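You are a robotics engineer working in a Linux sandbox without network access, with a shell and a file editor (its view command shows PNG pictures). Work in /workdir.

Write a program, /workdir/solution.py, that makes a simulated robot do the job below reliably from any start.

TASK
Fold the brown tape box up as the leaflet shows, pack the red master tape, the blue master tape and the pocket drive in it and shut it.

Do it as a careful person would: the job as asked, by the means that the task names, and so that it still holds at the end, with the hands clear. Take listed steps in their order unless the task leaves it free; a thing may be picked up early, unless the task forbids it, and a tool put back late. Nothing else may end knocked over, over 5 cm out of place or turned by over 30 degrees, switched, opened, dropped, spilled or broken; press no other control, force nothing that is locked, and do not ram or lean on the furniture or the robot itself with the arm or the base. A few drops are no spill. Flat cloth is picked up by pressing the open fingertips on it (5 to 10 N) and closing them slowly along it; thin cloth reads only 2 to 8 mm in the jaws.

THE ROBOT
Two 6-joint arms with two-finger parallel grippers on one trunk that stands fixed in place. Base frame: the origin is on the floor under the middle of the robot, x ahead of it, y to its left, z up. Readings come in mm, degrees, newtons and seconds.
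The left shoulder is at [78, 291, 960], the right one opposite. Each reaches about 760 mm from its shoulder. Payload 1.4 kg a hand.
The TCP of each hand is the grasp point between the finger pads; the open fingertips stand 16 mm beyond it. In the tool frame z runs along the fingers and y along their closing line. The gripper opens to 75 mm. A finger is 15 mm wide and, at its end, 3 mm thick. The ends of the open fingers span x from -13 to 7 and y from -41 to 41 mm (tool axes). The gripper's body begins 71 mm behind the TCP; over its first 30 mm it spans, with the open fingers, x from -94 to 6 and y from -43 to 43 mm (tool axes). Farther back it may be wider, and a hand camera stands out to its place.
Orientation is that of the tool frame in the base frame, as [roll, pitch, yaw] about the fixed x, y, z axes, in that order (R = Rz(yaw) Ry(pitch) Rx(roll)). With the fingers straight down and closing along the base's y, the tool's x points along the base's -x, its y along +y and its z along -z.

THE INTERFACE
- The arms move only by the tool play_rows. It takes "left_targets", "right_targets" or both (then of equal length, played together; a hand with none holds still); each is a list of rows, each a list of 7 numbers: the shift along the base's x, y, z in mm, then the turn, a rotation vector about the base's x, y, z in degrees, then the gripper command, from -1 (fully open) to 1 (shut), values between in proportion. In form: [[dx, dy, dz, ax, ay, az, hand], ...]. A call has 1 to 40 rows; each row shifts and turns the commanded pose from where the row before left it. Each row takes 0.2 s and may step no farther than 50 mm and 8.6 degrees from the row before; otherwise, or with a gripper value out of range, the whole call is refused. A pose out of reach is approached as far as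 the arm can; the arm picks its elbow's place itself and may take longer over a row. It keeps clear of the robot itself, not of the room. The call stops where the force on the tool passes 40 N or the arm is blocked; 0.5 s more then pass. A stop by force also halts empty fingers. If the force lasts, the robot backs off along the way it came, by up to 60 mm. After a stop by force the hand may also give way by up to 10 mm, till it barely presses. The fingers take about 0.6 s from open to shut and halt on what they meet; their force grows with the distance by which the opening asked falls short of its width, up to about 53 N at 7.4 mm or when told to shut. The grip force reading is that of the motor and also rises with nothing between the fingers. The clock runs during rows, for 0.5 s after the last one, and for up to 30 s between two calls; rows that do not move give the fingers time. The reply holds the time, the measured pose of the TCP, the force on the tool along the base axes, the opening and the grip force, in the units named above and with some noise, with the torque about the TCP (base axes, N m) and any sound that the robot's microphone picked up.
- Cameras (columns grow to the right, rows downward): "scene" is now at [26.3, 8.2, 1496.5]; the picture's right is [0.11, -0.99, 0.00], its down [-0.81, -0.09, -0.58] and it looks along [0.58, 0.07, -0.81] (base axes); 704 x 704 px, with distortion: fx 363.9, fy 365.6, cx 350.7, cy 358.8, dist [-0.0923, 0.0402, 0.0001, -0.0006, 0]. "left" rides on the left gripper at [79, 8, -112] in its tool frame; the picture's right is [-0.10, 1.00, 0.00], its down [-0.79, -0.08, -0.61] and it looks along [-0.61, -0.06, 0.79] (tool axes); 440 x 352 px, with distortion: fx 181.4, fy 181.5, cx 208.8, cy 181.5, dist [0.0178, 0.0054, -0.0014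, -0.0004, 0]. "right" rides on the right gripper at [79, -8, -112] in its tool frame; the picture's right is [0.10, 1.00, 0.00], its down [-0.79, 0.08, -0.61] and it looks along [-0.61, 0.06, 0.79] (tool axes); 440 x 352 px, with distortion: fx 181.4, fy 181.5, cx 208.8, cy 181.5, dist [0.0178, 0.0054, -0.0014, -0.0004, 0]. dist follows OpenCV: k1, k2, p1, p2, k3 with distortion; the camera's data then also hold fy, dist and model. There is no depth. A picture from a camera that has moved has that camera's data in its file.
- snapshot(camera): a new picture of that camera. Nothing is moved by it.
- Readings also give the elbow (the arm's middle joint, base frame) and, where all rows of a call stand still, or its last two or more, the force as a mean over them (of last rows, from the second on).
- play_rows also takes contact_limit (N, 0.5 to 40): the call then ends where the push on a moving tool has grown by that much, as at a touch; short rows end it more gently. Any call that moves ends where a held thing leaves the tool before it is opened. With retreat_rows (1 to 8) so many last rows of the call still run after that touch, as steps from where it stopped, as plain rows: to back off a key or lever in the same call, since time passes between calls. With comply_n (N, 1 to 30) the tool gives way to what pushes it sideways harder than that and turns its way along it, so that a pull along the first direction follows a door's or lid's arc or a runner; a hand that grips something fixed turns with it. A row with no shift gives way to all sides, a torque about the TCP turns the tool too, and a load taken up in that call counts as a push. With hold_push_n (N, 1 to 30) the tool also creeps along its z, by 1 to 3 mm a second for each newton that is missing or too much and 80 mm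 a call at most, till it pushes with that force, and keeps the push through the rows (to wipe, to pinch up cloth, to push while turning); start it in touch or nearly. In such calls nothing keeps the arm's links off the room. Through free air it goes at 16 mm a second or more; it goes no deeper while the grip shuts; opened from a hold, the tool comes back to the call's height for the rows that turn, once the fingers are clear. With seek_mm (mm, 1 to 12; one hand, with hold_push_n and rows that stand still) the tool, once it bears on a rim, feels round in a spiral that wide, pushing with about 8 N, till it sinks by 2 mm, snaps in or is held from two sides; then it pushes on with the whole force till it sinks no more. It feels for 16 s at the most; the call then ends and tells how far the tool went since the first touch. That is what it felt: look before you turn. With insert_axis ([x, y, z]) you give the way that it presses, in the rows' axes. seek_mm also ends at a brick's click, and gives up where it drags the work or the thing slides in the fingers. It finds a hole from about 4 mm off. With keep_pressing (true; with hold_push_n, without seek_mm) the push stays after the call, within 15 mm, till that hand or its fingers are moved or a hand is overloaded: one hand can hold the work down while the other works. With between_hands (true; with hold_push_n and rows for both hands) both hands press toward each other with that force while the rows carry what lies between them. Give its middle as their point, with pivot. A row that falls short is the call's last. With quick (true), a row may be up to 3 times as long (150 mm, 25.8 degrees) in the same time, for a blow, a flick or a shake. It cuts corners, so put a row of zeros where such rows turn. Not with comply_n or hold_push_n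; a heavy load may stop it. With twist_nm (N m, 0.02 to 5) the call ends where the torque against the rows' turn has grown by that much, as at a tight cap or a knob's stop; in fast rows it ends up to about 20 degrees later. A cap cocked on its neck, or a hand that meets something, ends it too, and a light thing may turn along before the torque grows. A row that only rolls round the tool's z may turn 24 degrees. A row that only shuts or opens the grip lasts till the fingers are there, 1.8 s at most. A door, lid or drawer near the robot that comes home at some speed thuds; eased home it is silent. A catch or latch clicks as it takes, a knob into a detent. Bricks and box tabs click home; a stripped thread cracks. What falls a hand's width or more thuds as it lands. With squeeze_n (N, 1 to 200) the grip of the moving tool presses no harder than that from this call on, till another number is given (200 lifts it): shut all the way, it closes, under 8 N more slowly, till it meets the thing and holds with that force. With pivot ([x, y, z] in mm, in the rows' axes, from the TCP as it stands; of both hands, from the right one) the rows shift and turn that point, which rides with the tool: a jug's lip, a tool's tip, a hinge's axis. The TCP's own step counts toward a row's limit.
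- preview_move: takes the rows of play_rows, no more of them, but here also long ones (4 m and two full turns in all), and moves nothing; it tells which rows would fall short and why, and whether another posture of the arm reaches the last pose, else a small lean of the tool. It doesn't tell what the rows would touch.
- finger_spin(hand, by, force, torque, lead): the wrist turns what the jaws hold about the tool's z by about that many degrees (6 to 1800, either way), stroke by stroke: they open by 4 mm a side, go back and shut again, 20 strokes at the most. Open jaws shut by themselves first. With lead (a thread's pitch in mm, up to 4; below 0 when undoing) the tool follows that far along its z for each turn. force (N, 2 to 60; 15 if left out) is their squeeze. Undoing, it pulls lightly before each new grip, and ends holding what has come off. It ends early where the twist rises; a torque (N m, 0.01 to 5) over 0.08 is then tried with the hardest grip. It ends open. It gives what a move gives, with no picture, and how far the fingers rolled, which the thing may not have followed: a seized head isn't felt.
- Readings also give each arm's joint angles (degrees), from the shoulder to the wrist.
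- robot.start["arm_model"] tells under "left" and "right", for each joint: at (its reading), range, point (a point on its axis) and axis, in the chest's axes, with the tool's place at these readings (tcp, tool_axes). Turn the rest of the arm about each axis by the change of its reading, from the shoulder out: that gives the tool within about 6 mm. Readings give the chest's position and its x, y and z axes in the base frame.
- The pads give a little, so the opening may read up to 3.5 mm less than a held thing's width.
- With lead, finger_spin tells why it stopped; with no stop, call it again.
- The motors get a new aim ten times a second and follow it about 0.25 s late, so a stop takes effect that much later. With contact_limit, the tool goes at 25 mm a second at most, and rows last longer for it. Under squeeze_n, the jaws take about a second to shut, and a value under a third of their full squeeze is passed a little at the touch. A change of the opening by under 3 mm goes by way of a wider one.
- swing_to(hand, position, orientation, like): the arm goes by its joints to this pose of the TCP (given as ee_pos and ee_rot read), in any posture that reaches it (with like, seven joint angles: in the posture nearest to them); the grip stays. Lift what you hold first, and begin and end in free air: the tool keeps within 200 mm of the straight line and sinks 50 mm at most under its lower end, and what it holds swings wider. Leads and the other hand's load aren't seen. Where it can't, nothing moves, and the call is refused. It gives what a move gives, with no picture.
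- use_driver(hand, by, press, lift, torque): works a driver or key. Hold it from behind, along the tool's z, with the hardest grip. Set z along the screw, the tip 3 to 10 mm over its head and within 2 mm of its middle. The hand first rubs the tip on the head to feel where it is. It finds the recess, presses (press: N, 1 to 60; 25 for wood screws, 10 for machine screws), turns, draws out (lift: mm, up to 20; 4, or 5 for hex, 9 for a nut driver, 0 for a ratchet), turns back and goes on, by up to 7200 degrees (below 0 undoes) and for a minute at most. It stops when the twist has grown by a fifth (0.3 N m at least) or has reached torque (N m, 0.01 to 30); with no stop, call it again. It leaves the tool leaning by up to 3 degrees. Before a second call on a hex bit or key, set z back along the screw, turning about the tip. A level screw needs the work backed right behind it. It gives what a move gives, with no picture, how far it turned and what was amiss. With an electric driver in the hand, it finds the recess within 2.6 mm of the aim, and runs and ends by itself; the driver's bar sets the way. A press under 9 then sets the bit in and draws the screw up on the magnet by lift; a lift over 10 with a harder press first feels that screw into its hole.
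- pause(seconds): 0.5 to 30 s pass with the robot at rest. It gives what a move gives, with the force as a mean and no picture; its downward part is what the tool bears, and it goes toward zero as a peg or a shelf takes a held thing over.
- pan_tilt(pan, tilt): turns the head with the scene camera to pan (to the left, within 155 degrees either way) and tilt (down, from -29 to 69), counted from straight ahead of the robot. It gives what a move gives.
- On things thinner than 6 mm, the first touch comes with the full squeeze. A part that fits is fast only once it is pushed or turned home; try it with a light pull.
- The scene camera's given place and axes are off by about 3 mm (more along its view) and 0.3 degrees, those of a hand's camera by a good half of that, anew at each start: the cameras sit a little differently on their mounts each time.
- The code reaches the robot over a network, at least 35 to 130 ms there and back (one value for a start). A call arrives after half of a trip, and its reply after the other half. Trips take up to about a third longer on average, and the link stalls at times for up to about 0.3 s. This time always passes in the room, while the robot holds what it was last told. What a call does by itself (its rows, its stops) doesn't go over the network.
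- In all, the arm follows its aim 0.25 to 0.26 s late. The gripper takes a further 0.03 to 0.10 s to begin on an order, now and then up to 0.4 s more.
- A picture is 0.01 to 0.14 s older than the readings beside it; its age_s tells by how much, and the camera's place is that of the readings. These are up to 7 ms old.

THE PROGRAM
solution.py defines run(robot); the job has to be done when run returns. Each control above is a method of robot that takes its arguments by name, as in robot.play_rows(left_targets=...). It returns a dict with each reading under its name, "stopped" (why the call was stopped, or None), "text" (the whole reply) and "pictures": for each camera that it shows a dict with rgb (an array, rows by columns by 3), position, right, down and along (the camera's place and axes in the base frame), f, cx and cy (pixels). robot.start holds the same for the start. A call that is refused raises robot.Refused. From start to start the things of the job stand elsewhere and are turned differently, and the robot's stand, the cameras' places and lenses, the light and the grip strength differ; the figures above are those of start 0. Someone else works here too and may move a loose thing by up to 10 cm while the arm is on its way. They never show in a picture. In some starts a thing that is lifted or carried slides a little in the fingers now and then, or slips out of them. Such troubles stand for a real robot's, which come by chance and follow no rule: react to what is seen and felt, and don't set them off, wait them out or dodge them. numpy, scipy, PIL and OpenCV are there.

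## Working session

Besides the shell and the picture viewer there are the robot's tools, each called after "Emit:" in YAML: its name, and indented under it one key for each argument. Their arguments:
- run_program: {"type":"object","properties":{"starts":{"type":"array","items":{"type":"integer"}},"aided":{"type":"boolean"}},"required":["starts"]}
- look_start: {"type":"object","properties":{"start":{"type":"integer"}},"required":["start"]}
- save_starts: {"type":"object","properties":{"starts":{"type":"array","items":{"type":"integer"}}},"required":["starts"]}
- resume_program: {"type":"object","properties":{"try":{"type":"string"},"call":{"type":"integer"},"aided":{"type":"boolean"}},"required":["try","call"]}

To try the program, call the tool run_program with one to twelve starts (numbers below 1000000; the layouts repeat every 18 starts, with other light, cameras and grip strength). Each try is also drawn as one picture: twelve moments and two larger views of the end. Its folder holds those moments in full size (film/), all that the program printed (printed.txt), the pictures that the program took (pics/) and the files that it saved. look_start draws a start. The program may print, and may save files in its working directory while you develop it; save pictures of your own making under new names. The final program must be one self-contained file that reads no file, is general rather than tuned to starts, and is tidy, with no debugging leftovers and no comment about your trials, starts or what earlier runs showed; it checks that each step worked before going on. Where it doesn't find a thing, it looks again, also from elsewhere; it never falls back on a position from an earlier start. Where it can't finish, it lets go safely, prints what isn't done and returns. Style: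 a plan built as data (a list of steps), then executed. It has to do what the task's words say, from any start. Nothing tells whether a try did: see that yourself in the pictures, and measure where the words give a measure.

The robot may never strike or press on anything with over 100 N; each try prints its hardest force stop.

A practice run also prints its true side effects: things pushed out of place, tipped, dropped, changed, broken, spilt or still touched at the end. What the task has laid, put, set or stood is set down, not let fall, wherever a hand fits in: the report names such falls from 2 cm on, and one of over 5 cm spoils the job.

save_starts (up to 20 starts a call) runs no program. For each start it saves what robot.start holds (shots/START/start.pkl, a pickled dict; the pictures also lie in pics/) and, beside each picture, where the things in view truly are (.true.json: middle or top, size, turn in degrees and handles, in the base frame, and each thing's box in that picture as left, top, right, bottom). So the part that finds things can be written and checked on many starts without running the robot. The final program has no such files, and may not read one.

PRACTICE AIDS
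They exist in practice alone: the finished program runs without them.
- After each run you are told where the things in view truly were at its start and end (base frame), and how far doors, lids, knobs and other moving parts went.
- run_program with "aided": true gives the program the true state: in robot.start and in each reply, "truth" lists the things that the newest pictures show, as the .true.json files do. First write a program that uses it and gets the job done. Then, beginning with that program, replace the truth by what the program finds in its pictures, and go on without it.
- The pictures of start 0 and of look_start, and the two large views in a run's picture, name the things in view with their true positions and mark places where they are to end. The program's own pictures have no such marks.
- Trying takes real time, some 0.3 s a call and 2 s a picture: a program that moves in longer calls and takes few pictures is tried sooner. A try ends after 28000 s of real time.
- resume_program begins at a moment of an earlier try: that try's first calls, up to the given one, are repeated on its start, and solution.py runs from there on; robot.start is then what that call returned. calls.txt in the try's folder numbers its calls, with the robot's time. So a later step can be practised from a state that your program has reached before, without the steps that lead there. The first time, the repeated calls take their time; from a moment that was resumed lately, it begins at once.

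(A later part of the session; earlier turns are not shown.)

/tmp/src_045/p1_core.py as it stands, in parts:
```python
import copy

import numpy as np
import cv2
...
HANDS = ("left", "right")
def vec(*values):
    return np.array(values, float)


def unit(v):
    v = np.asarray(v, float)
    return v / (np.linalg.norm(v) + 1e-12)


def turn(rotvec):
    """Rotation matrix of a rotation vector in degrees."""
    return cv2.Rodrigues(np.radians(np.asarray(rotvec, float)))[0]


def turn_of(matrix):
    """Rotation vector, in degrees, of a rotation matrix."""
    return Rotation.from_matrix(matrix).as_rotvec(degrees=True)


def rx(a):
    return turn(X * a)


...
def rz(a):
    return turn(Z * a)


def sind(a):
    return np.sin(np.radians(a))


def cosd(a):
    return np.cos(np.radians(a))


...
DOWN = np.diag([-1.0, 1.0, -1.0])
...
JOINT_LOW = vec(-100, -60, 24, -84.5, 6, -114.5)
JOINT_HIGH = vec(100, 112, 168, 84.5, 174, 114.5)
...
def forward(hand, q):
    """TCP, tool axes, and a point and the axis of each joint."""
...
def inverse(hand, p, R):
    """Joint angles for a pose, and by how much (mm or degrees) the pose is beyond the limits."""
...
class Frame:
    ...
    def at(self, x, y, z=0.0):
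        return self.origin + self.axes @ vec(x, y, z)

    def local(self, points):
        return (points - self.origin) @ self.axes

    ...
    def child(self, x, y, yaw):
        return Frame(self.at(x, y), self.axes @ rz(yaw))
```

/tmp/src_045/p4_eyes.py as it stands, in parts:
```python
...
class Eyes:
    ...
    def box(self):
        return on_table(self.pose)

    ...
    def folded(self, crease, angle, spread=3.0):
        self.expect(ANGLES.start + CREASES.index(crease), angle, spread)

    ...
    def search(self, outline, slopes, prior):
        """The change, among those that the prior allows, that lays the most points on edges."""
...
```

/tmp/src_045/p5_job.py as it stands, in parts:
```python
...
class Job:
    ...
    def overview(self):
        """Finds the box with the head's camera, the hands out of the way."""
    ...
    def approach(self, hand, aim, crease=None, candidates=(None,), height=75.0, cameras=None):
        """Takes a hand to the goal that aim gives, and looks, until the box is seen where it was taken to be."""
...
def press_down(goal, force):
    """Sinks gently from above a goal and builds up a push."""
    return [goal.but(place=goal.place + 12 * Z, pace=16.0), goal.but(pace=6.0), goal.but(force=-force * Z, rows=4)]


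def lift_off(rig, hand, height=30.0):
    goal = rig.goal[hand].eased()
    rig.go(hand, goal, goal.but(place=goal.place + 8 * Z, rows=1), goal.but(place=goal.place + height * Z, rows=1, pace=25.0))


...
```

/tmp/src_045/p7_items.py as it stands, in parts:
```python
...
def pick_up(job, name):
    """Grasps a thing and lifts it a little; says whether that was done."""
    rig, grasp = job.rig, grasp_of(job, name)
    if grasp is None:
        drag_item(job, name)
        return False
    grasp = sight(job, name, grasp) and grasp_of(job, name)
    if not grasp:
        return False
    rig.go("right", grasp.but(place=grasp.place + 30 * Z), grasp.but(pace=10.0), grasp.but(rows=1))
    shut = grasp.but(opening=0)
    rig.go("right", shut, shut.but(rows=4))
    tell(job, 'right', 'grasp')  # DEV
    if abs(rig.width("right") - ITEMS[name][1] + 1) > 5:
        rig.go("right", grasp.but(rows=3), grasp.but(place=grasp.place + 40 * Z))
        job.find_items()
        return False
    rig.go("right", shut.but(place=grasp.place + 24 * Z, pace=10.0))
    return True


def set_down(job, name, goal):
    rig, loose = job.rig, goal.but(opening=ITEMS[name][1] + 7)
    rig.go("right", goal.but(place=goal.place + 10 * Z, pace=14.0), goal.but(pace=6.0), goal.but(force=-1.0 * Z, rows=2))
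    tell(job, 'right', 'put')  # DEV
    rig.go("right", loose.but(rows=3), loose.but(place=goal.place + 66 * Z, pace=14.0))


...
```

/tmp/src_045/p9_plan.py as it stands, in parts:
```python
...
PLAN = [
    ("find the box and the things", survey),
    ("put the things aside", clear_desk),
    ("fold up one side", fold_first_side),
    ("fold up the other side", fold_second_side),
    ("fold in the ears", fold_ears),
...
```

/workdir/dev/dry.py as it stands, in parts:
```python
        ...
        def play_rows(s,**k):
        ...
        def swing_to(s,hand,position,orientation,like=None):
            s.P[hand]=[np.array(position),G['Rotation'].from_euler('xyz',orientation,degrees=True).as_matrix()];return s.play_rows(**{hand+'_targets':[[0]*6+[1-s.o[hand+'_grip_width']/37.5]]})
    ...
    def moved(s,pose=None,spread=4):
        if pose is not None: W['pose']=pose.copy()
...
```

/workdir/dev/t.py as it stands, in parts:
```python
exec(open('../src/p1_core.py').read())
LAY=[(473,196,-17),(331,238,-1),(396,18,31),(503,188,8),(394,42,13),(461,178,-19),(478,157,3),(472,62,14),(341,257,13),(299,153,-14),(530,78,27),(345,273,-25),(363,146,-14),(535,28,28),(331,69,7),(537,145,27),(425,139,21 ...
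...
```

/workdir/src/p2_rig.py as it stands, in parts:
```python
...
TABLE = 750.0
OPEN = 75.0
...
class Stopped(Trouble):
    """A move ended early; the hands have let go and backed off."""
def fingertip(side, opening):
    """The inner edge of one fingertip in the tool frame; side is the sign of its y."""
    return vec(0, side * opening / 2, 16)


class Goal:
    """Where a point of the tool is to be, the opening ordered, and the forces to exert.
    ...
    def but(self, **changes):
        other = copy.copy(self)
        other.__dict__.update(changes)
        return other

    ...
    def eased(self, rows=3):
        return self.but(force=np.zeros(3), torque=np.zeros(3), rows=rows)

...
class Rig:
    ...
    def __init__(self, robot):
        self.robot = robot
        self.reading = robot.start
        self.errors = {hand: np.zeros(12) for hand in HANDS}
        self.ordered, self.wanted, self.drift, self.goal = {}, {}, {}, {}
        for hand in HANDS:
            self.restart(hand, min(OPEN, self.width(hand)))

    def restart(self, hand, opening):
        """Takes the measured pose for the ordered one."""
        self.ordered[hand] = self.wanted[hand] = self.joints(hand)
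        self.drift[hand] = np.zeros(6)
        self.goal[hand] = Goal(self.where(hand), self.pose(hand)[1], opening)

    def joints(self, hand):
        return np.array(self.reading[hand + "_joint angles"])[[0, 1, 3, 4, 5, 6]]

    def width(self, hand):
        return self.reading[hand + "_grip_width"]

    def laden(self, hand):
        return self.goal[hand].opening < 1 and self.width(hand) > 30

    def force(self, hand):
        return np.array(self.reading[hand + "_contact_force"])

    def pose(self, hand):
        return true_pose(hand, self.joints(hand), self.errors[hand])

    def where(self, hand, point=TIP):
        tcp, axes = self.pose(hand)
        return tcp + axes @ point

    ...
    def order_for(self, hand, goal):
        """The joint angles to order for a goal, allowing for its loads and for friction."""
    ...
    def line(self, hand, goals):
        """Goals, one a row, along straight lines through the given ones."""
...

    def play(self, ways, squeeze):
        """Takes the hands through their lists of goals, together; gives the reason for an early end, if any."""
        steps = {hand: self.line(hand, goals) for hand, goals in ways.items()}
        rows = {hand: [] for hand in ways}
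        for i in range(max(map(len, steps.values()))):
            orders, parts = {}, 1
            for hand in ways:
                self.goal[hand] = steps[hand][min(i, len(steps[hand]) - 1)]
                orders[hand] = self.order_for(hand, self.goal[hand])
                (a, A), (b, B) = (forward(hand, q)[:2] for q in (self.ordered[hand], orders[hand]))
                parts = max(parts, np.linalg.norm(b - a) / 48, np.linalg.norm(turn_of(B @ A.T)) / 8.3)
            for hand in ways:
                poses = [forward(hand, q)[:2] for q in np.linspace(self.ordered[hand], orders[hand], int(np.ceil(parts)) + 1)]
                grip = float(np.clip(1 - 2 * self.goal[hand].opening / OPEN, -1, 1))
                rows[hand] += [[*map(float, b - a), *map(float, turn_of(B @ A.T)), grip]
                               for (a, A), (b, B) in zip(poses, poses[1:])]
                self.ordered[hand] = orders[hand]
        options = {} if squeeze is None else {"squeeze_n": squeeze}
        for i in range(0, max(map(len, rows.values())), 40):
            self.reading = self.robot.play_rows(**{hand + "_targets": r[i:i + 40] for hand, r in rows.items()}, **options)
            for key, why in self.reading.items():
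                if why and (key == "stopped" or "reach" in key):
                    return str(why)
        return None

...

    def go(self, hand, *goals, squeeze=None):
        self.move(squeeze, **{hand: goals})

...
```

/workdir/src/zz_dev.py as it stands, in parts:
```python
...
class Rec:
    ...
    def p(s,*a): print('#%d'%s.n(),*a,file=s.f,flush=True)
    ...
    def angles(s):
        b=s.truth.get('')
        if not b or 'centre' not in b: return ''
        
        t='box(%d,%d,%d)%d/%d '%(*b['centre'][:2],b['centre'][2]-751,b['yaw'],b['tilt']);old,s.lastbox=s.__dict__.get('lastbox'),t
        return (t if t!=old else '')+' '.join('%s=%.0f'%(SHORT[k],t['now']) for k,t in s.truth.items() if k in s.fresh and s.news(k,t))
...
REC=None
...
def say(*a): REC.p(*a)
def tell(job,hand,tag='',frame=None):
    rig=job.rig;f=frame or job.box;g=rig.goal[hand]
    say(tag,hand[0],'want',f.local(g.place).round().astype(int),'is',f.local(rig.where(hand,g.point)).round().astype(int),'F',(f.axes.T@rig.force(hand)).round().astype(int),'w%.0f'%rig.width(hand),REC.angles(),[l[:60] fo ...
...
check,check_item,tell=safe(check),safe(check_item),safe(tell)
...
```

```bash
cd /workdir; for d in runs/01[3-6]*; do echo "## $d"; (cat $d/log.txt 2>/dev/null || cat $d/printed.txt) | cut -c1-120 | head -22; done
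```

```text
## runs/013_start14
#10 l [  0. -14. -35.] tip [ -0.9 -22.    1.9] F [-1 12 25] w 0.2 box[ 0 -1  1]/7/0  
#12 lam 0
#14 STOP stopped in row 3 (right hand): the force on the tool passed its limit at 40 N (the readings are from after the 
#14 r [   0. -214.   -7.] tip [   1.2 -213.3    2.2] F [2 0 1] w 75.3 box[1 0 1]/7/0  ['stops so far: 1, the hardest at 
#15 r [   0. -195.   -7.] tip [   1.2 -204.9    1.4] F [ 0 -4  3] w 75.3 box[0 0 1]/7/0  ['stops so far: 1, the hardest 
#16 r [   0. -175.   -7.] tip [   0.9 -197.     4. ] F [ 0 -5  6] w 75.2 box[0 2 1]/7/0 wt=2 iw=1 ['stops so far: 1, the
#17 r [   0. -175.    2.] tip [   0.5 -194.7    4.9] F [ 0 -3  1] w 75.3 box[1 5 1]/7/0 wt=1 iw=1 ['stops so far: 1, the
#18 r [   0. -175.    8.] tip [  -0.8 -191.9    7.1] F [ 1 -2 -1] w 75.3 box[0 7 1]/6/0 fw=1 wt=1 iw=1 ['stops so far: 1
#19 r [   0. -175.   16.] tip [  -1.9 -190.6   10.8] F [ 0 -2 -1] w 75.3 box[0 9 1]/6/0 fw=3 wt=1 iw=1 ['stops so far: 1
#20 r [   0. -172.   26.] tip [  -0.7 -175.6   22.7] F [0 0 0] w 75.3 box[ 0 10  1]/6/0 wt=1 iw=1 ['stops so far: 1, the
#21 lam 12
#23 STOP stopped in row 3 (right hand): the force on the tool passed its limit at 40 N (the readings are from after the 
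#23 r [   0. -214.   -7.] tip [   1.1 -214.9    2.6] F [0 0 2] w 75.2 box[0 0 1]/6/0 wt=1 iw=1 ['stops so far: 2, the ha
#24 r [   0. -195.   -7.] tip [   0.9 -212.3    1.7] F [-1 -5  6] w 75.3 box[0 0 1]/6/0 wt=1 iw=1 ['stops so far: 2, the
#25 r [   0. -175.   -7.] tip [   0.1 -205.3    1.5] F [-1 -5  7] w 75.3 box[0 0 1]/6/0 wt=1 iw=1 ['stops so far: 2, the
#26 r [   0. -175.    2.] tip [  -3.8 -188.2    2.6] F [ 0 -2  2] w 75.3 box[-1 11  1]/5/0 fw=1 wt=1 iw=1 ['stops so far
#27 r [   0. -175.    8.] tip [  -3.  -182.9    4.5] F [ 0 -1  0] w 75.3 box[-1 17  2]/5/0 fw=2 wt=1 iw=1 ['stops so far
#28 r [   0. -175.   16.] tip [  -2.8 -182.    10.8] F [ 2  0 -1] w 75.3 box[-1 18  2]/6/0 fw=4 wt=1 iw=1 ['stops so far
#29 r [   0. -172.   26.] tip [  -2.5 -179.6   20.5] F [-2 -1 -1] w 75.3 box[-1 19  2]/5/0 fw=7 wt=3 iw=3 ['stops so far
#31 r [   0. -230.   26.] tip [  -1.3 -228.1   23.7] F [ 2  1 -1] w 75.3 box[-1 19  2]/6/0 wt=1 iw=1 ['stops so far: 2, 
#31 wall 56.77501845359802 snap 5.215074300765991
## runs/014_start14
#8 l [ 20.  84. -25.] tip [21.4 73.7  2.1] F [-2  7 17] w 0.0 box[ 1 -8  1]/7/0  
#11 r [153. -50.  -5.] tip [155.8 -51.6   4.1] F [0 0 4] w 74.7 box[1 0 1]/7/0  
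#12 r [120. -50.  -5.] tip [143.5 -49.1   4.5] F [2 1 2] w 75.0 box[1 0 1]/7/0  
#13 r [118. -50.   8.] tip [138.2 -51.4   6.1] F [4 0 0] w 75.0 box[ 0 -1  1]/6/0 rs=1 
#14 r [118. -50.  20.] tip [121.4 -54.8  15.9] F [ 2  1 -1] w 75.0 box[-1 -2  1]/6/0 rs=1 
#15 r [116. -50.  32.] tip [117.  -54.3  26.8] F [1 0 0] w 75.0 box[-1 -2  1]/6/0 rs=1 
#16 r [110. -50.  38.] tip [111.3 -54.6  33.5] F [2 1 0] w 75.0 box[-1 -2  1]/6/0 rs=1 
#17 r [140. -50.  38.] tip [140.1 -51.4  39.2] F [-2  0  0] w 75.0 box[-1 -2  1]/6/0 rs=1 
#18 wall 40.08076000213623 snap 4.0680766105651855
## runs/015_start14
#5 trial -12 3
#8 in [73.8 48.   0.4] out [148.3  48.3  -2.7] w 74.5 g 0.1 F [-1  0  6] box[0 -0.0
#9 in [79.2 47.6 -0. ] out [143.4  47.8  -2.8] w 64.3 g 0.8 F [ 0 -1  6] box[ 0.0
#10 in [82.1 47.1  0.3] out [142.8  47.3  -2. ] w 60.8 g 2.5 F [ 1 -1  6] box[-1 0.5
#12 in [84.7 47.3  0.9] out [133.2  47.2   3.5] w 48.6 g 0.4 F [-2  2  5] box[2 1.3
#13 in [91.5 49.   2. ] out [119.5  48.9   6.1] w 28.3 g 0.6 F [-1  0  7] box[7 1.3
#14 in [98.5 49.8  3.2] out [108.8  49.8   5.8] w 10.6 g 0.2 F [-2  1  4] box[12 1.3
#16 in [94.9 43.3  2.2] out [164.2  44.4  27.8] w 73.9 g 0.0 F [1 0 4] box[ 1.3
#21 trial -18 6
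#24 in [73.4 48.2  0.2] out [148.2  48.3  -3.2] w 74.8 g 0.0 F [-2  1  8] box[0 -0.0
#25 in [80.  47.7 -0.4] out [144.1  47.7  -3. ] w 64.1 g 2.4 F [ 0 -1  8] box[ 0.7
#26 in [86.5 47.1 -0.7] out [142.4  47.1  -2.3] w 55.9 g 4.3 F [ 1 -2  9] box[-1 2.0
#27 in [88.8 47.8 -0.1] out [132.   47.7   2.5] w 43.3 g 0.0 F [ 1 -1  8] box[ 0.7
#28 in [93.9 48.8  1.4] out [119.6  48.8   5.2] w 26.0 g 1.0 F [-1  0  6] box[ 0.7
#29 in [102.4  48.9   2.8] out [108.8  48.8   4.4] w 6.6 g 0.8 F [-2 -2  7] box[11 0.7
#31 in [100.   44.4   1. ] out [169.5  45.3  28.1] w 74.6 g 0.0 F [1 0 7] box[11 0.7
#36 trial -10 None
#39 in [74.  47.2  0.7] out [148.8  47.5  -2.6] w 74.8 g 0.0 F [-1  0  5] box[0 -0.0
#40 in [86.6 47.7  2.1] out [137.3  47.8  15.1] w 52.4 g 0.0 F [ 1 -2  7] box[-1 1.0
#42 in [84.4 44.9  2.1] out [156.   45.2  24.6] w 75.0 g 0.0 F [ 1 -1  6] box[-2 1.0
#47 trial -18 None
#50 in [73.4 48.8 -0.7] out [147.8  48.9  -3.8] w 74.5 g 0.1 F [-1  0  7] box[0 -0.0
## runs/016_start14
#11 l [  0. -14. -30.] tip [  1.4 -23.8   2.2] F [-2 12 22] w 0.0 box[ 1 -2  1]/7/0  
#13 lam 50
#16 [-216.5    3.8] [-2.1  4.2] -1 [0.0, -0.0, -0.1]
#17 [-208.3    4.4] [-5.2  7.1] -1 [0.0, -0.0, -0.1]
#18 [-200.9    4.3] [-8.9  8.4] -1 [0.0, -0.0, -0.1]
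#19 [-199.5    3.7] [-14.1  11.3] -1 [0.0, -0.0, -0.1]
#20 [-199.7    4.3] [-11.6   7.6] -1 [0.0, -0.0, -0.1]
#21 [-199.8    5. ] [-9.2  4.8] -1 [0.0, -0.0, -0.1]
#22 [-200.     5.8] [-7.9 -1.3] -1 [0.0, -0.0, -0.0]
#23 [-226.3   16.4] [-1.  -0.8] -1 [0.9, -0.0, -0.0]
#25 lam 35
#28 [-213.6    3.3] [-1.9  4.7] 0 [0.0, -0.0, 0.0]
#29 [-211.4    3.5] [-7.6 10.3] 0 [0.0, -0.0, 0.0]
#30 [-207.5    2.8] [-7.7  8.4] 0 [0.0, -0.0, 0.0]
#31 [-198.9    3. ] [-7.3  8.9] 0 [0.0, -0.0, 0.0]
#32 [-199.3    3.7] [-7.5  5.9] 0 [0.0, -0.0, 0.0]
#33 [-199.5    4.1] [-7.6  2.7] 0 [0.0, -0.0, 0.0]
#34 [-183.4   11.8] [-0.1 -0.3] 0 [0.0, -0.0, 0.0]
#35 [-224.6   14. ] [ 0.9 -0.5] -1 [0.0, -0.0, 0.0]
#37 lam 22
#40 [-214.2    2.5] [-1.7  6.2] 0 [0.0, -0.1, 0.1]
#41 [-205.8    2.6] [-1.1  0.9] 0 [0.0, -0.1, 0.1]
```

```bash
cd /workdir; cat > /tmp/g.py <<'E'
import pickle,sys,numpy as np
np.set_printoptions(suppress=True,precision=0,linewidth=200)
def show(d,n=14):
    L=pickle.load(open(d+'/log.pkl','rb'));c=0
    for i,(name,k,o) in enumerate(L):
        if name=='play_rows' and k.get('squeeze_n',200)<20 and 'left_targets' in k and len(k['left_targets'])>7:
            r=np.array(k['left_targets']);p=L[i-1][2]
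            print(i,'S',k['squeeze_n'],'n',len(r),'ord %.0f..%.0f'%(37.5*(1-r[0,6]),37.5*(1-r[-1,6])),'w %.1f>%.1f'%(p['left_grip_width'],o['left_grip_width']),'g %.1f>%.1f'%(p['left_grasp_force'],o['left_grasp_force']),np.array(p['left_contact_force']),np.array(o['left_contact_force']),'dt %.1f'%(o['time']-p['time']),(o['stopped'] or '')[:18]);c+=1
            if c>=n:break
show('runs/046_start14');show('runs/046_start4',8)
E
python3 /tmp/g.py; grep -h -E "shut|tilt" runs/03[0-4]*/log.txt | cut -c1-150 | head -24
```

```text
36 S 9.0 n 11 ord 61..61 w 70.6>60.0 g 14.5>0.1 [ 4. -2. 18.] [ 5. -1. 20.] dt 2.8 
45 S 12.0 n 11 ord 60..59 w 69.4>60.2 g 11.8>2.9 [ 2. -1. 18.] [ 5. -0. 19.] dt 2.8 
54 S 7 n 23 ord 59..51 w 66.1>64.1 g 7.3>0.3 [ 3. -1. 14.] [0. 1. 4.] dt 2.1 stopped in row 8 (
65 S 7 n 23 ord 60..53 w 67.8>54.5 g 7.4>0.1 [ 1.  1. 15.] [0. 0. 0.] dt 3.3 stopped in row 14 
76 S 7 n 23 ord 59..51 w 66.2>49.1 g 6.8>0.1 [ 1.  1. 15.] [ 5. -1. 18.] dt 5.3 
85 S 7 n 23 ord 58..48 w 59.0>51.5 g 5.2>4.4 [ 2. -0. 17.] [ 5. -0. 19.] dt 5.3 
94 S 7 n 23 ord 58..49 w 66.0>49.5 g 9.1>0.1 [ 1. -0. 16.] [ 0. -1.  0.] dt 4.0 stopped in row 17 
105 S 7 n 23 ord 58..48 w 64.8>48.4 g 7.5>3.7 [ 2. -0. 14.] [ 5. -1. 19.] dt 5.3 
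114 S 7 n 23 ord 55..41 w 61.2>39.5 g 3.6>0.1 [ 1.  0. 14.] [ 3. -1. 21.] dt 5.2 
123 S 7 n 23 ord 54..30 w 60.2>28.7 g 4.5>0.0 [ 2. -1. 16.] [ 1.  0. 23.] dt 5.3 
155 S 9.0 n 11 ord 58..54 w 63.5>52.9 g 10.5>0.0 [-4. -1. 23.] [-5. -0. 19.] dt 2.8 
164 S 12.0 n 11 ord 58..55 w 65.2>54.6 g 12.2>0.0 [-0. -2. 21.] [-3. -1. 20.] dt 3.4 
173 S 7 n 18 ord 58..50 w 64.3>49.5 g 9.6>5.2 [-3. -2. 18.] [-4. -2. 18.] dt 4.2 
182 S 7 n 23 ord 58..48 w 64.3>46.2 g 7.8>0.0 [-2. -1. 19.] [-5. -1. 18.] dt 5.2 
24 S 9.0 n 11 ord 58..56 w 65.9>62.0 g 6.8>8.2 [-1.  0. 18.] [-7. -1. 20.] dt 2.8 
33 S 7 n 23 ord 61..54 w 69.5>53.2 g 7.8>0.0 [-1. -0. 17.] [-5. -2. 19.] dt 5.3 
42 S 7 n 23 ord 59..51 w 65.6>51.1 g 11.1>2.5 [-3. -1. 17.] [-6. -1. 19.] dt 5.2 
51 S 7 n 23 ord 57..48 w 65.2>49.1 g 7.4>5.9 [-3. -2. 19.] [-2. -3. 18.] dt 5.7 
60 S 7 n 23 ord 54..41 w 60.1>40.8 g 7.9>0.1 [-2.  0. 17.] [-4. -2. 19.] dt 5.2 
69 S 7 n 23 ord 52..27 w 52.5>26.8 g 5.8>0.1 [-1. -2. 17.] [-4. -1. 19.] dt 5.3 
101 S 9.0 n 11 ord 58..54 w 62.4>53.7 g 13.7>0.0 [ 1. -1. 17.] [ 2. -1. 18.] dt 3.3 
110 S 7 n 18 ord 59..52 w 65.6>50.6 g 8.1>0.2 [ 4.  0. 16.] [ 2. -0. 16.] dt 4.3 
#34 shut in [-19.7  -4.9] out [50.3 -8.3] w 70.1 F [ 1 26] box(313,82,0)8/0 
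#35 tilt in [-21.3  -3. ] out [19.8  4.2] w 41.8 F [ 4 21] box(312,82,0)8/0 fS=4
#38 shut in [-18.7  -4.8] out [50.  -8.2] w 68.8 F [ 0 26] box(313,82,0)8/0 fS=4
#39 tilt in [-21.5  -2.7] out [25.1 25.7] w 54.6 F [ 6 23] box(307,82,0)7/0 fS=44
#42 shut in [-20.   -3.4] out [47.3 -6.4] w 67.4 F [ 2 25] box(309,82,0)7/0 fS=21
#43 tilt in [-24.3  -2.6] out [23.6 21.7] w 53.7 F [ 6 23] box(307,82,0)7/0 fS=64
#10 shut in [-23.   -6.2] out [49.4 -9.9] w 72.5 F [ 2 26] box(332,69,0)7/0 
#11 tilt in [-28.   -4.2] out [42.1  8.6] w 71.3 F [ 6 25] box(332,69,0)7/0 fS=20
#14 shut in [-20.   -6.4] out [ 49.9 -10. ] w 70.0 F [ 2 27] box(334,69,0)7/0 fS=4
#15 tilt in [-24.1  -3.6] out [26.3 27.3] w 59.1 F [ 3 22] box(331,69,0)7/0 fS=49
#18 shut in [-19.6  -5. ] out [47.1 -8.3] w 66.8 F [ 2 24] box(332,69,0)7/0 fS=22
#19 tilt in [-24.8  -3.8] out [23.5 20.5] w 54.1 F [ 5 22] box(331,69,0)7/0 fS=65
#10 shut in [-20.8  -4.1] out [51.2 -7.4] w 72.1 F [ 2 20] box(332,69,0)7/0 
#11 tilt in [-23.4  -1.6] out [30.4  8.7] w 54.8 F [ 4 18] box(333,69,0)7/0 fS=1
#14 shut in [-17.8  -4. ] out [52.1 -7.3] w 70.0 F [ 2 20] box(334,69,0)7/0 fS=1
#15 tilt in [-19.6  -1.8] out [33.9  9.3] w 54.6 F [ 4 17] box(332,69,0)7/0 fS=5
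#18 shut in [-19.4  -3.7] out [51.5 -6.9] w 71.0 F [ 2 21] box(332,69,0)7/0 fS=5
#22 shut in [-4.6 -3.3] out [47.5 -4.2] w 52.1 F [ 0 20] box(318,68,1)6/0 fW=1
#23 tilt in [-9.4 -2.9] out [-9.4 -2.9] w 0.0 F [ 4 18] box(318,68,0)6/0 fS=10 fW=1
#26 shut in [-17.1  -3.6] out [49.7 -6.8] w 66.9 F [ 3 21] box(312,68,0)6/0 fS=10 fW=1
#27 tilt in [-17.5  -1.3] out [27.4 27.1] w 53.2 F [ 6 22] box(309,69,0)5/0 fS=52 fW=1
#31 shut in [-14.9  -3.1] out [46.3 -6.3] w 61.3 F [ 2 21] box(301,68,0)4/0 fS=23 fW=1
#32 tilt in [-17.4  -1.8] out [24.4 19.6] w 47.0 F [ 1 30] box(297,68,0)4/0 fS=62 fW=1
#98 shut in [-15.7   1.1] out [54.5 -1.3] w 70.2 F [ 1 24] box(375,94,1)-4/0 fS=48 fBE=-1
```

```bash
cd /workdir; python3 - <<'E'
import pickle,numpy as np
L=pickle.load(open('runs/046_start4/log.pkl','rb'))
for i in range(263,268): o=L[i][2];print(i,L[i][0],list(L[i][1])[:1],o['left_contact_force'],o['left_ee_pos'],o['stopped'])
L=pickle.load(open('runs/046_start14/log.pkl','rb'))
for i in (54,265): o=L[i][2];print(i,{k:v for k,v in o.items() if k not in('truth','text') and ('stop' in k or 'reach' in k or 'row' in k)});print([l for l in o['text'].split('\n') if not l.startswith(('left_','right_','chest','head'))])
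L=pickle.load(open('runs/046_start12/log.pkl','rb'))
print(L[73][2]['stopped'],L[74][2]['stopped'])
E
```

```text
263 play_rows ['right_targets'] [-3.0, -1.0, 22.7] [312.9, 166.8, 770.2] None
264 play_rows ['right_targets'] [-2.5, -2.0, 22.4] [312.8, 166.8, 770.2] None
265 play_rows ['right_targets'] [-0.5, 1.0, 6.2] [317.0, 165.4, 773.3] stopped in row 1 (right hand): the held thing left the tool; the commanded pose is now the measured one
266 play_rows ['left_targets'] [1.3, -1.2, -1.0] [314.1, 179.5, 832.9] None
267 swing_to ['hand'] [-0.2, 0.3, -0.3] [312.2, 179.9, 838.3] None
54 {'stopped': 'stopped in row 8 (left hand): the force on the tool passed its limit at 40 N (the readings are from after the stop); the commanded pose is now the measured one', 'stops so far': '1, the hardest at 40 N', 'stopped in row 8 (left hand)': 'the force on the tool passed its limit at 40 N (the readings are from after the stop); the commanded pose is now the measured one'}
['time: 93.5', "left joints allow a turn about the tool's z of: [70.0, -170.0]", 'stops so far: 1, the hardest at 40 N', 'stopped in row 8 (left hand): the force on the tool passed its limit at 40 N (the readings are from after the stop); the commanded pose is now the measured one']
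265 {'stopped': None}
['taken']
stopped in row 23 (left hand): the arm was blocked; the commanded pose is now the measured one None
```

```bash
cd /workdir; python3 - <<'E'
def sub(f,a,b):
    s=open(f).read(); assert a in s,(f,a); open(f,'w').write(s.replace(a,b,1))
def between(f,a,b,new):
    s=open(f).read(); i=s.index(a); j=s.index(b,i); open(f,'w').write(s[:i]+new+s[j:])
sub('src/p1_core.py','import copy\n','import copy\nimport re\n')
f='src/p2_rig.py'
between(f,'    def play(self','    def go(self','''    def rows_for(self, steps):
        """The rows that take the hands through their steps together, and the step that each row belongs to."""
        rows, owners = {hand: [] for hand in steps}, []
        for i in range(max(map(len, steps.values()))):
            orders, parts = {}, 1
            for hand in steps:
                self.goal[hand] = steps[hand][min(i, len(steps[hand]) - 1)]
                orders[hand] = self.order_for(hand, self.goal[hand])
                (a, A), (b, B) = (forward(hand, q)[:2] for q in (self.ordered[hand], orders[hand]))
                parts = max(parts, int(np.ceil(max(np.linalg.norm(b - a) / 48, np.linalg.norm(turn_of(B @ A.T)) / 8.3))))
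            for hand in steps:
                poses = [forward(hand, q)[:2] for q in np.linspace(self.ordered[hand], orders[hand], parts + 1)]
                grip = float(np.clip(1 - 2 * self.goal[hand].opening / OPEN, -1, 1))
                rows[hand] += [[*map(float, b - a), *map(float, turn_of(B @ A.T)), grip]
                               for (a, A), (b, B) in zip(poses, poses[1:])]
                self.ordered[hand] = orders[hand]
            owners += [i] * parts
        return rows, owners

    def play(self, steps, squeeze):
        """Plays steps; after an early end it gives the reason and the steps that are left."""
        rows, owners = self.rows_for(steps)
        options = {} if squeeze is None else {"squeeze_n": squeeze}
        for i in range(0, len(owners), 40):
            self.reading = self.robot.play_rows(**{hand + "_targets": r[i:i + 40] for hand, r in rows.items()}, **options)
            for key, why in self.reading.items():
                if why and (key == "stopped" or "reach" in key):
                    self.ordered = {hand: self.joints(hand) for hand in HANDS}
                    row = re.search(r"row (\\d+)", str(why))
                    reached = owners[min(i + int(row[1]) - 1, len(owners) - 1)] if row else 0
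                    return str(why), {hand: steps.get(hand, [])[reached:] or [self.goal[hand]] for hand in HANDS}
        return None, None

    def move(self, squeeze=None, **ways):
        """Takes the hands through their lists of goals, together. Card that leaves the jaws is no reason to stop."""
        steps = {hand: self.line(hand, goals) for hand, goals in ways.items()}
        for _ in range(4):
            why, steps = self.play(steps, squeeze)
            if not why:
                return
            if self.carrying or "left the tool" not in why:
                break
            say('  (left the tool)')  # DEV
        self.back_off()
        raise Stopped("a move was stopped: " + why)

    def back_off(self):
        """Lets go of the box, draws the hands back along their fingers and orders their poses anew."""
        for hand in HANDS:
            if self.where(hand)[2] < TABLE + 62:
                opening = 0 if self.laden(hand) else OPEN if self.width(hand) > 20 else 26
                here = self.goal[hand] = Goal(self.where(hand), self.pose(hand)[1], opening)
                back = here.but(place=here.place + 66 * unit(Z - 2 * here.axes[:, 2]), pace=14.0)
                self.play({hand: self.line(hand, [here.but(rows=3), back, back.but(rows=2)])}, 200)
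        for hand in HANDS:
            q = np.clip(self.joints(hand), JOINT_LOW + 3, JOINT_HIGH - 3)
            tcp, axes, _, _ = forward(hand, q)
            tcp = vec(max(tcp[0], 245), tcp[1], tcp[2] + 8)
            try:
                self.reading = self.robot.swing_to(hand=hand, position=tcp.tolist(), like=np.insert(q, 2, 0).tolist(),
                                                   orientation=Rotation.from_matrix(axes).as_euler("xyz", degrees=True).tolist())
                q = inverse(hand, tcp, axes)[0]
            except self.robot.Refused:
                q = self.ordered[hand]
            self.restart(hand, self.goal[hand].opening)
            self.ordered[hand] = q

''')
sub(f,'return self.goal[hand].opening < 1 and self.width(hand) > 30','return self.carrying and hand == "right"')
sub(f,'        self.reading = robot.start\n','        self.reading, self.carrying = robot.start, False\n')
f='src/p7_items.py'
sub(f,'    rig.go("right", shut.but(place=grasp.place + 24 * Z, pace=10.0))','    rig.carrying = True\n    rig.go("right", shut.but(place=grasp.place + 24 * Z, pace=10.0))')
sub(f,"    tell(job, 'right', 'put')  # DEV\n","    tell(job, 'right', 'put')  # DEV\n    rig.carrying = False\n")
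E
cat > /tmp/exp.py <<'E'
OVERRIDE=2
# crease spot, span, hold spot/lean, left spin, left lean
SWEEPS={"far side":((91.5,50,0),51.5,(-5,-50,27),-90,20),"near side":((-91.5,50,180),51.5,(-20,-50,27),-90,20),
 "far wing":((86.5,290,0),43.5,(10,190,33),-90,20),"near wing":((-86.5,290,180),43.5,(-20,190,33),-90,20),"flap":((-20,331,90),40.,(-20,215,35),0,0)}
def sweep(job,crease,N0,P,final,start):
    rig=job.rig;spot,span,(hx,hy,hl),spin,ll=SWEEPS[crease]
    hold=lambda h:Goal(job.box.at(hx,hy,h),job.box.axes@rx(hl)@DOWN,0)
    def goal(u,z,lean,force=(0,0),**k):
        fr=job.box.child(*spot);out,along=fr.axes[:,0],fr.axes[:,1]
        R=turn(lean*along)@job.box.axes@rx(-ll)@rz(spin)@DOWN;pt=fingertip(np.sign(R[:,1]@out),OPEN)
        return Goal(fr.at(u,0,z),R,OPEN,pt,[(pt,force[0]*out+force[1]*Z)],**k)
    if rig.where('right')[2]>TABLE+20:
        job.approach('left',lambda:goal(span+6,72,10))
        job.approach('right',lambda:hold(70))
        rig.go('right',hold(70),*press_down(hold(1),P))
    held=rig.goal['right'].but(force=-P*Z,rows=1)
    fr=job.box.child(*spot);z0=2.5 if ll else 0.
    def both(gs,tag):
        gs=rig.line('left',gs)
        rig.move(200,left=gs,right=[held.but(force=-P*Z-0.8*g.force*vec(1,1,0),pace=99.) for g in gs])
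        g=gs[-1];say('  ',tag,'want',fr.local(g.place)[::2].round(),'is',fr.local(rig.where('left',g.point))[::2].round(),'F',(fr.axes.T@rig.force('left'))[::2].round(),REC.angles())
    def arc(a,N,**k):
        lean=np.interp(a,(0,60,140),(10,10,-8));e,n=vec(cosd(a),sind(a)),vec(-sind(a),cosd(a))
        d=np.interp(a,(0,start+8,start+35),(1.5-z0,max(1.5-z0,span*sind(start)-3),12))
        tip=vec(0,1.5)+span*e-1.5*n*(a>5)-d*vec(sind(lean),cosd(lean)) if a<75 else vec(0,1.5)+(span-12)*e-1.5*n
        return goal(*tip,lean,-N*e+YIELD*1000/span*n*min(1.25,(a-start)/10+.3),**k)
    e0=span*cosd(start)
    both([goal(e0+7,72,10),goal(e0+7,12,10,pace=16.),goal(e0+7,z0,10,pace=6.),goal(e0+7,z0,10,(0,-2),rows=2),goal(e0,z0,10,(-N0,-1.5),rows=6),goal(e0,z0,10,(-N0,-1.5),rows=1)],'seat')
    both([arc(a,np.interp(a,(0,15,35,70),(N0,N0,4,0)),rows=2) for a in np.arange(start+3,start+31,4.)],'30')
    ok=REC.truth[crease]['now']>start+8
    if ok:
        both([arc(a,np.interp(a,(0,15,35,70),(N0,N0,4,0)),pace=10.) for a in np.linspace(start+38,90,6)],'90')
        both([arc(a,0,pace=10.) for a in np.linspace(100,final,6)]+[arc(final,0,rows=15)],'end')
        both([arc(a,0,pace=12.).eased(1) for a in np.linspace(final,75,5)[1:]]+[goal(22,72,0)],'off')
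    else: both([rig.goal['left'].eased(1).but(place=rig.where('left',rig.goal['left'].point)),goal(span+6,72,10)],'off')
    return ok
YIELD=.25
def exp(job):
    N0,P={4:(10,22),22:(13,26),40:(8,22)}.get(START,(10,22))
    for crease,final in (("far side",146),("near side",146),("far wing",155),("near wing",155),("flap",160)):
        say('--',crease)
        try:
            for i in range(3):
                if sweep(job,crease,N0,P,final,max(0,REC.truth[crease]['now'])): break
            lift_off(job.rig,'right',70)
        except Stopped as e: say('STOP',str(e)[20:120],REC.angles())
        job.eyes.moved();job.eyes.folded(crease,REC.truth[crease]['now']);job.overview()
PLAN[1:]=[('exp',exp)]
E
dev/mk.sh "$(cat /tmp/exp.py)"; cat > dev/dry_more.py <<'E'
import collections
_i=G['Rec'].__init__
def init(s,*a): _i(s,*a); s.truth=collections.defaultdict(lambda:{'now':0},s.truth); s.angles=lambda:''
G['Rec'].__init__=init
E
sed -i 's/ok=REC.truth\[crease\]\[.now.\]>start+8/ok=DRY or REC.truth[crease]["now"]>start+8/' /tmp/exp.py; dev/mk.sh "$(cat /tmp/exp.py)"; python3 dev/dry.py 4
```

```text
4  458 {'rows_for:r': [4, 0]}
```

Emit:
run_program:
  starts: [4,22,40]
  aided: true

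```text
start 4: the program ran to its end; ended at 482 s after 152 calls; force stops 0; side effects: none; picture: runs/047_start4/film.png
truly, at the start (base frame, mm): brown tape box middle [394.0, 42.0, 752.0], turned 13.0 degrees; master tape middle [416.0, -272.0, 758.0], turned -10.0 degrees; brown tape box inside top [394.0, 43.0, 753.0], turned 13.0 degrees; master tape middle [473.0, -385.0, 758.0], turned -96.0 degrees; pocket drive middle [329.0, -387.0, 758.0], turned -90.0 degrees; brown tape box left side middle [280.0, 16.0, 752.0], turned to -0.0 degrees (shut 90.0, open 0.0); brown tape box left front ear middle [306.0, -103.0, 752.0], turned to -0.0 degrees (shut 90.0, open 0.0); brown tape box left back ear middle [253.0, 135.0, 752.0], turned to -0.0 degrees (shut 90.0, open 0.0); brown tape box front wall middle [420.0, -78.0, 752.0], turned to -0.0 degrees (shut 90.0, open 0.0); brown tape box wall top middle [427.0, -106.0, 752.0], turned to -0.0 degrees (shut 90.0, open 0.0); brown tape box inner wall middle [433.0, -134.0, 752.0], turned to 0.0 degrees (shut 90.0, open 0.0); brown tape box back wall middle [367.0, 161.0, 752.0], turned to -0.1 degrees (shut 90.0, open 0.0); brown tape box right side middle [508.0, 67.0, 752.0], turned to -0.0 degrees (shut 90.0, open 0.0); brown tape box right front ear middle [535.0, -52.0, 752.0], turned to -0.0 degrees (shut 90.0, open 0.0); brown tape box left lid wing middle [237.0, 256.0, 752.0], turned to 0.0 degrees (shut 90.0, open 0.0); brown tape box right back ear middle [482.0, 186.0, 752.0], turned to -0.0 degrees (shut 90.0, open 0.0)
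truly, at the end (base frame, mm): brown tape box middle [401.0, 34.0, 752.0], turned 25.0 degrees; master tape middle [416.0, -272.0, 758.0], turned -10.0 degrees; brown tape box inside top [401.0, 36.0, 753.0], turned 25.0 degrees; master tape middle [473.0, -385.0, 758.0], turned -96.0 degrees; pocket drive middle [329.0, -387.0, 758.0], turned -90.0 degrees; brown tape box lid flap middle [254.0, 354.0, 752.0], turned to 0.5 degrees (shut 90.0, open 0.0); brown tape box lid middle [301.0, 252.0, 751.0], turned to 0.0 degrees (shut 90.0, open 0.0); brown tape box left lid wing middle [203.0, 210.0, 752.0], turned to 0.0 degrees (shut 90.0, open 0.0); brown tape box right lid wing middle [397.0, 299.0, 752.0], turned to 0.2 degrees (shut 90.0, open 0.0); brown tape box left back ear middle [265.0, 105.0, 777.0], turned to -0.5 degrees (shut 90.0, open 0.0); brown tape box back wall middle [350.0, 145.0, 751.0], turned to -0.0 degrees (shut 90.0, open 0.0); brown tape box left front ear middle [367.0, -117.0, 777.0], turned to -0.5 degrees (shut 90.0, open 0.0); brown tape box right back ear middle [457.0, 194.0, 752.0], turned to 0.0 degrees (shut 90.0, open 0.0)
truly, parts that move: brown tape box left side turns from 90 (shut) to 0 (open) degrees: -0 at the start, -0 to 141.3 on the way, 84.1 at the end; brown tape box left front ear turns from 90 (shut) to 0 (open) degrees: -0 at the start, -14 to 0.1 on the way, -0.5 at the end; brown tape box left back ear turns from 90 (shut) to 0 (open) degrees: -0 at the start, -14 to -0 on the way, -0.5 at the end; brown tape box front wall turns from 90 (shut) to 0 (open) degrees: -0 at the start, -0 to 0.6 on the way, 0 at the end; brown tape box wall top turns from 90 (shut) to 0 (open) degrees: -0 at the start, -0 to -0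 on the way, -0 at the end; brown tape box inner wall turns from 90 (shut) to 0 (open) degrees: 0 at the start, 0 to 0 on the way, -0 at the end; brown tape box back wall turns from 90 (shut) to 0 (open) degrees: -0.1 at the start, -0.1 to 0.1 on the way, -0 at the end; brown tape box right side turns from 90 (shut) to 0 (open) degrees: -0 at the start, -0 to 0.3 on the way, 0.3 at the end
trouble: the box is not where it was
The box is folded, packed and shut.

start 22: the program ran to its end; ended at 721 s after 232 calls; force stops 3, the hardest at 40 N; side effects: none; picture: runs/047_start22/film.png
truly, at the start (base frame, mm): brown tape box middle [394.0, 42.0, 752.0], turned 13.0 degrees; master tape middle [416.0, -272.0, 758.0], turned -10.0 degrees; brown tape box inside top [394.0, 43.0, 753.0], turned 13.0 degrees; master tape middle [473.0, -385.0, 758.0], turned -96.0 degrees; pocket drive middle [329.0, -387.0, 758.0], turned -90.0 degrees; brown tape box left side middle [280.0, 16.0, 752.0], turned to -0.0 degrees (shut 90.0, open 0.0); brown tape box left front ear middle [306.0, -103.0, 752.0], turned to -0.0 degrees (shut 90.0, open 0.0); brown tape box left back ear middle [253.0, 135.0, 752.0], turned to -0.0 degrees (shut 90.0, open 0.0); brown tape box front wall middle [420.0, -78.0, 752.0], turned to -0.0 degrees (shut 90.0, open 0.0); brown tape box wall top middle [427.0, -106.0, 752.0], turned to -0.0 degrees (shut 90.0, open 0.0); brown tape box back wall middle [367.0, 161.0, 752.0], turned to -0.1 degrees (shut 90.0, open 0.0); brown tape box inner wall middle [433.0, -134.0, 752.0], turned to 0.0 degrees (shut 90.0, open 0.0); brown tape box right side middle [508.0, 67.0, 752.0], turned to -0.0 degrees (shut 90.0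, open 0.0); brown tape box right front ear middle [535.0, -52.0, 752.0], turned to -0.0 degrees (shut 90.0, open 0.0); brown tape box left lid wing middle [237.0, 256.0, 752.0], turned to 0.0 degrees (shut 90.0, open 0.0); brown tape box right back ear middle [482.0, 186.0, 752.0], turned to -0.0 degrees (shut 90.0, open 0.0)
truly, at the end (base frame, mm): brown tape box middle [554.0, 34.0, 752.0], turned 48.0 degrees; master tape middle [416.0, -272.0, 758.0], turned -10.0 degrees; brown tape box inside top [553.0, 35.0, 753.0], turned 48.0 degrees; master tape middle [473.0, -385.0, 758.0], turned -96.0 degrees; pocket drive middle [329.0, -387.0, 758.0], turned -90.0 degrees; brown tape box lid flap middle [291.0, 267.0, 752.0], turned to 0.6 degrees (shut 90.0, open 0.0); brown tape box right lid wing middle [444.0, 275.0, 752.0], turned to 0.2 degrees (shut 90.0, open 0.0); brown tape box lid middle [375.0, 192.0, 751.0], turned to 0.1 degrees (shut 90.0, open 0.0); brown tape box left lid wing middle [302.0, 115.0, 752.0], turned to 0.6 degrees (shut 90.0, open 0.0)
truly, parts that move: brown tape box left side turns from 90 (shut) to 0 (open) degrees: -0 at the start, -0 to 136.5 on the way, 80.6 at the end; brown tape box left front ear turns from 90 (shut) to 0 (open) degrees: -0 at the start, -3.9 to -0 on the way, -0.8 at the end; brown tape box left back ear turns from 90 (shut) to 0 (open) degrees: -0 at the start, -3.9 to -0 on the way, -0.9 at the end; brown tape box front wall turns from 90 (shut) to 0 (open) degrees: -0 at the start, -0 to 0.9 on the way, 0 at the end; brown tape box wall top turns from 90 (shut) to 0 (open) degrees: -0 at the start, -0.1 to -0 on the way, -0 at the end; brown tape box back wall turns from 90 (shut) to 0 (open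) degrees: -0.1 at the start, -0.1 to 0.6 on the way, -0.1 at the end; brown tape box inner wall turns from 90 (shut) to 0 (open) degrees: 0 at the start, 0 to 0 on the way, 0 at the end; brown tape box right side turns from 90 (shut) to 0 (open) degrees: -0 at the start, -0 to 7.8 on the way, 0.2 at the end
trouble: the box is not where it was
trouble: the box is not where it was
The box is folded, packed and shut.

start 40: the program ran to its end; ended at 311 s after 103 calls; force stops 1, the hardest at 40 N; side effects: none; picture: runs/047_start40/film.png
truly, at the start (base frame, mm): brown tape box middle [394.0, 42.0, 752.0], turned 13.0 degrees; master tape middle [416.0, -272.0, 758.0], turned -10.0 degrees; brown tape box inside top [394.0, 43.0, 753.0], turned 13.0 degrees; master tape middle [473.0, -385.0, 758.0], turned -96.0 degrees; pocket drive middle [329.0, -387.0, 758.0], turned -90.0 degrees; brown tape box left side middle [280.0, 16.0, 752.0], turned to -0.0 degrees (shut 90.0, open 0.0); brown tape box left front ear middle [306.0, -103.0, 752.0], turned to -0.0 degrees (shut 90.0, open 0.0); brown tape box left back ear middle [253.0, 135.0, 752.0], turned to -0.0 degrees (shut 90.0, open 0.0); brown tape box front wall middle [420.0, -78.0, 752.0], turned to -0.0 degrees (shut 90.0, open 0.0); brown tape box wall top middle [427.0, -106.0, 752.0], turned to -0.0 degrees (shut 90.0, open 0.0); brown tape box back wall middle [367.0, 161.0, 752.0], turned to -0.1 degrees (shut 90.0, open 0.0); brown tape box inner wall middle [433.0, -134.0, 752.0], turned to 0.0 degrees (shut 90.0, open 0.0); brown tape box right side middle [508.0, 67.0, 752.0], turned to -0.0 degrees (shut 90.0, open 0.0); brown tape box right front ear middle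 [535.0, -53.0, 752.0], turned to -0.0 degrees (shut 90.0, open 0.0); brown tape box left lid wing middle [237.0, 255.0, 752.0], turned to 0.0 degrees (shut 90.0, open 0.0); brown tape box right back ear middle [482.0, 186.0, 752.0], turned to -0.0 degrees (shut 90.0, open 0.0)
truly, at the end (base frame, mm): brown tape box middle [422.0, 37.0, 752.0], turned 24.0 degrees; master tape middle [416.0, -272.0, 758.0], turned -10.0 degrees; brown tape box inside top [421.0, 39.0, 753.0], turned 24.0 degrees; master tape middle [473.0, -385.0, 758.0], turned -96.0 degrees; pocket drive middle [329.0, -387.0, 758.0], turned -90.0 degrees; brown tape box lid flap middle [278.0, 358.0, 752.0], turned to 0.1 degrees (shut 90.0, open 0.0); brown tape box left lid wing middle [225.0, 215.0, 752.0], turned to 0.4 degrees (shut 90.0, open 0.0); brown tape box lid middle [324.0, 256.0, 751.0], turned to 0.2 degrees (shut 90.0, open 0.0); brown tape box right lid wing middle [421.0, 303.0, 752.0], turned to 0.2 degrees (shut 90.0, open 0.0); brown tape box left back ear middle [285.0, 109.0, 777.0], turned to -0.7 degrees (shut 90.0, open 0.0); brown tape box back wall middle [372.0, 149.0, 752.0], turned to -0.2 degrees (shut 90.0, open 0.0); brown tape box left front ear middle [385.0, -114.0, 777.0], turned to -0.7 degrees (shut 90.0, open 0.0)
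truly, parts that move: brown tape box left side turns from 90 (shut) to 0 (open) degrees: -0 at the start, -0 to 138 on the way, 81.8 at the end; brown tape box left front ear turns from 90 (shut) to 0 (open) degrees: -0 at the start, -7 to 0.1 on the way, -0.7 at the end; brown tape box left back ear turns from 90 (shut) to 0 (open) degrees: -0 at the start, -6.9 to -0 on the way, -0.7 at the end; brown tape box front wall turns from 90 (shut) to 0 (open) degrees: -0 at the start, -0 to 0.1 on the way, 0.1 at the end; brown tape box wall top turns from 90 (shut) to 0 (open) degrees: -0 at the start, -0 to -0 on the way, -0 at the end; brown tape box back wall turns from 90 (shut) to 0 (open) degrees: -0.1 at the start, -0.5 to 0.1 on the way, -0.2 at the end; brown tape box inner wall turns from 90 (shut) to 0 (open) degrees: 0 at the start, 0 to 0 on the way, -0 at the end; brown tape box right side turns from 90 (shut) to 0 (open) degrees: -0 at the start, -0 to 0.2 on the way, 0.1 at the end
The box is folded, packed and shut.
```

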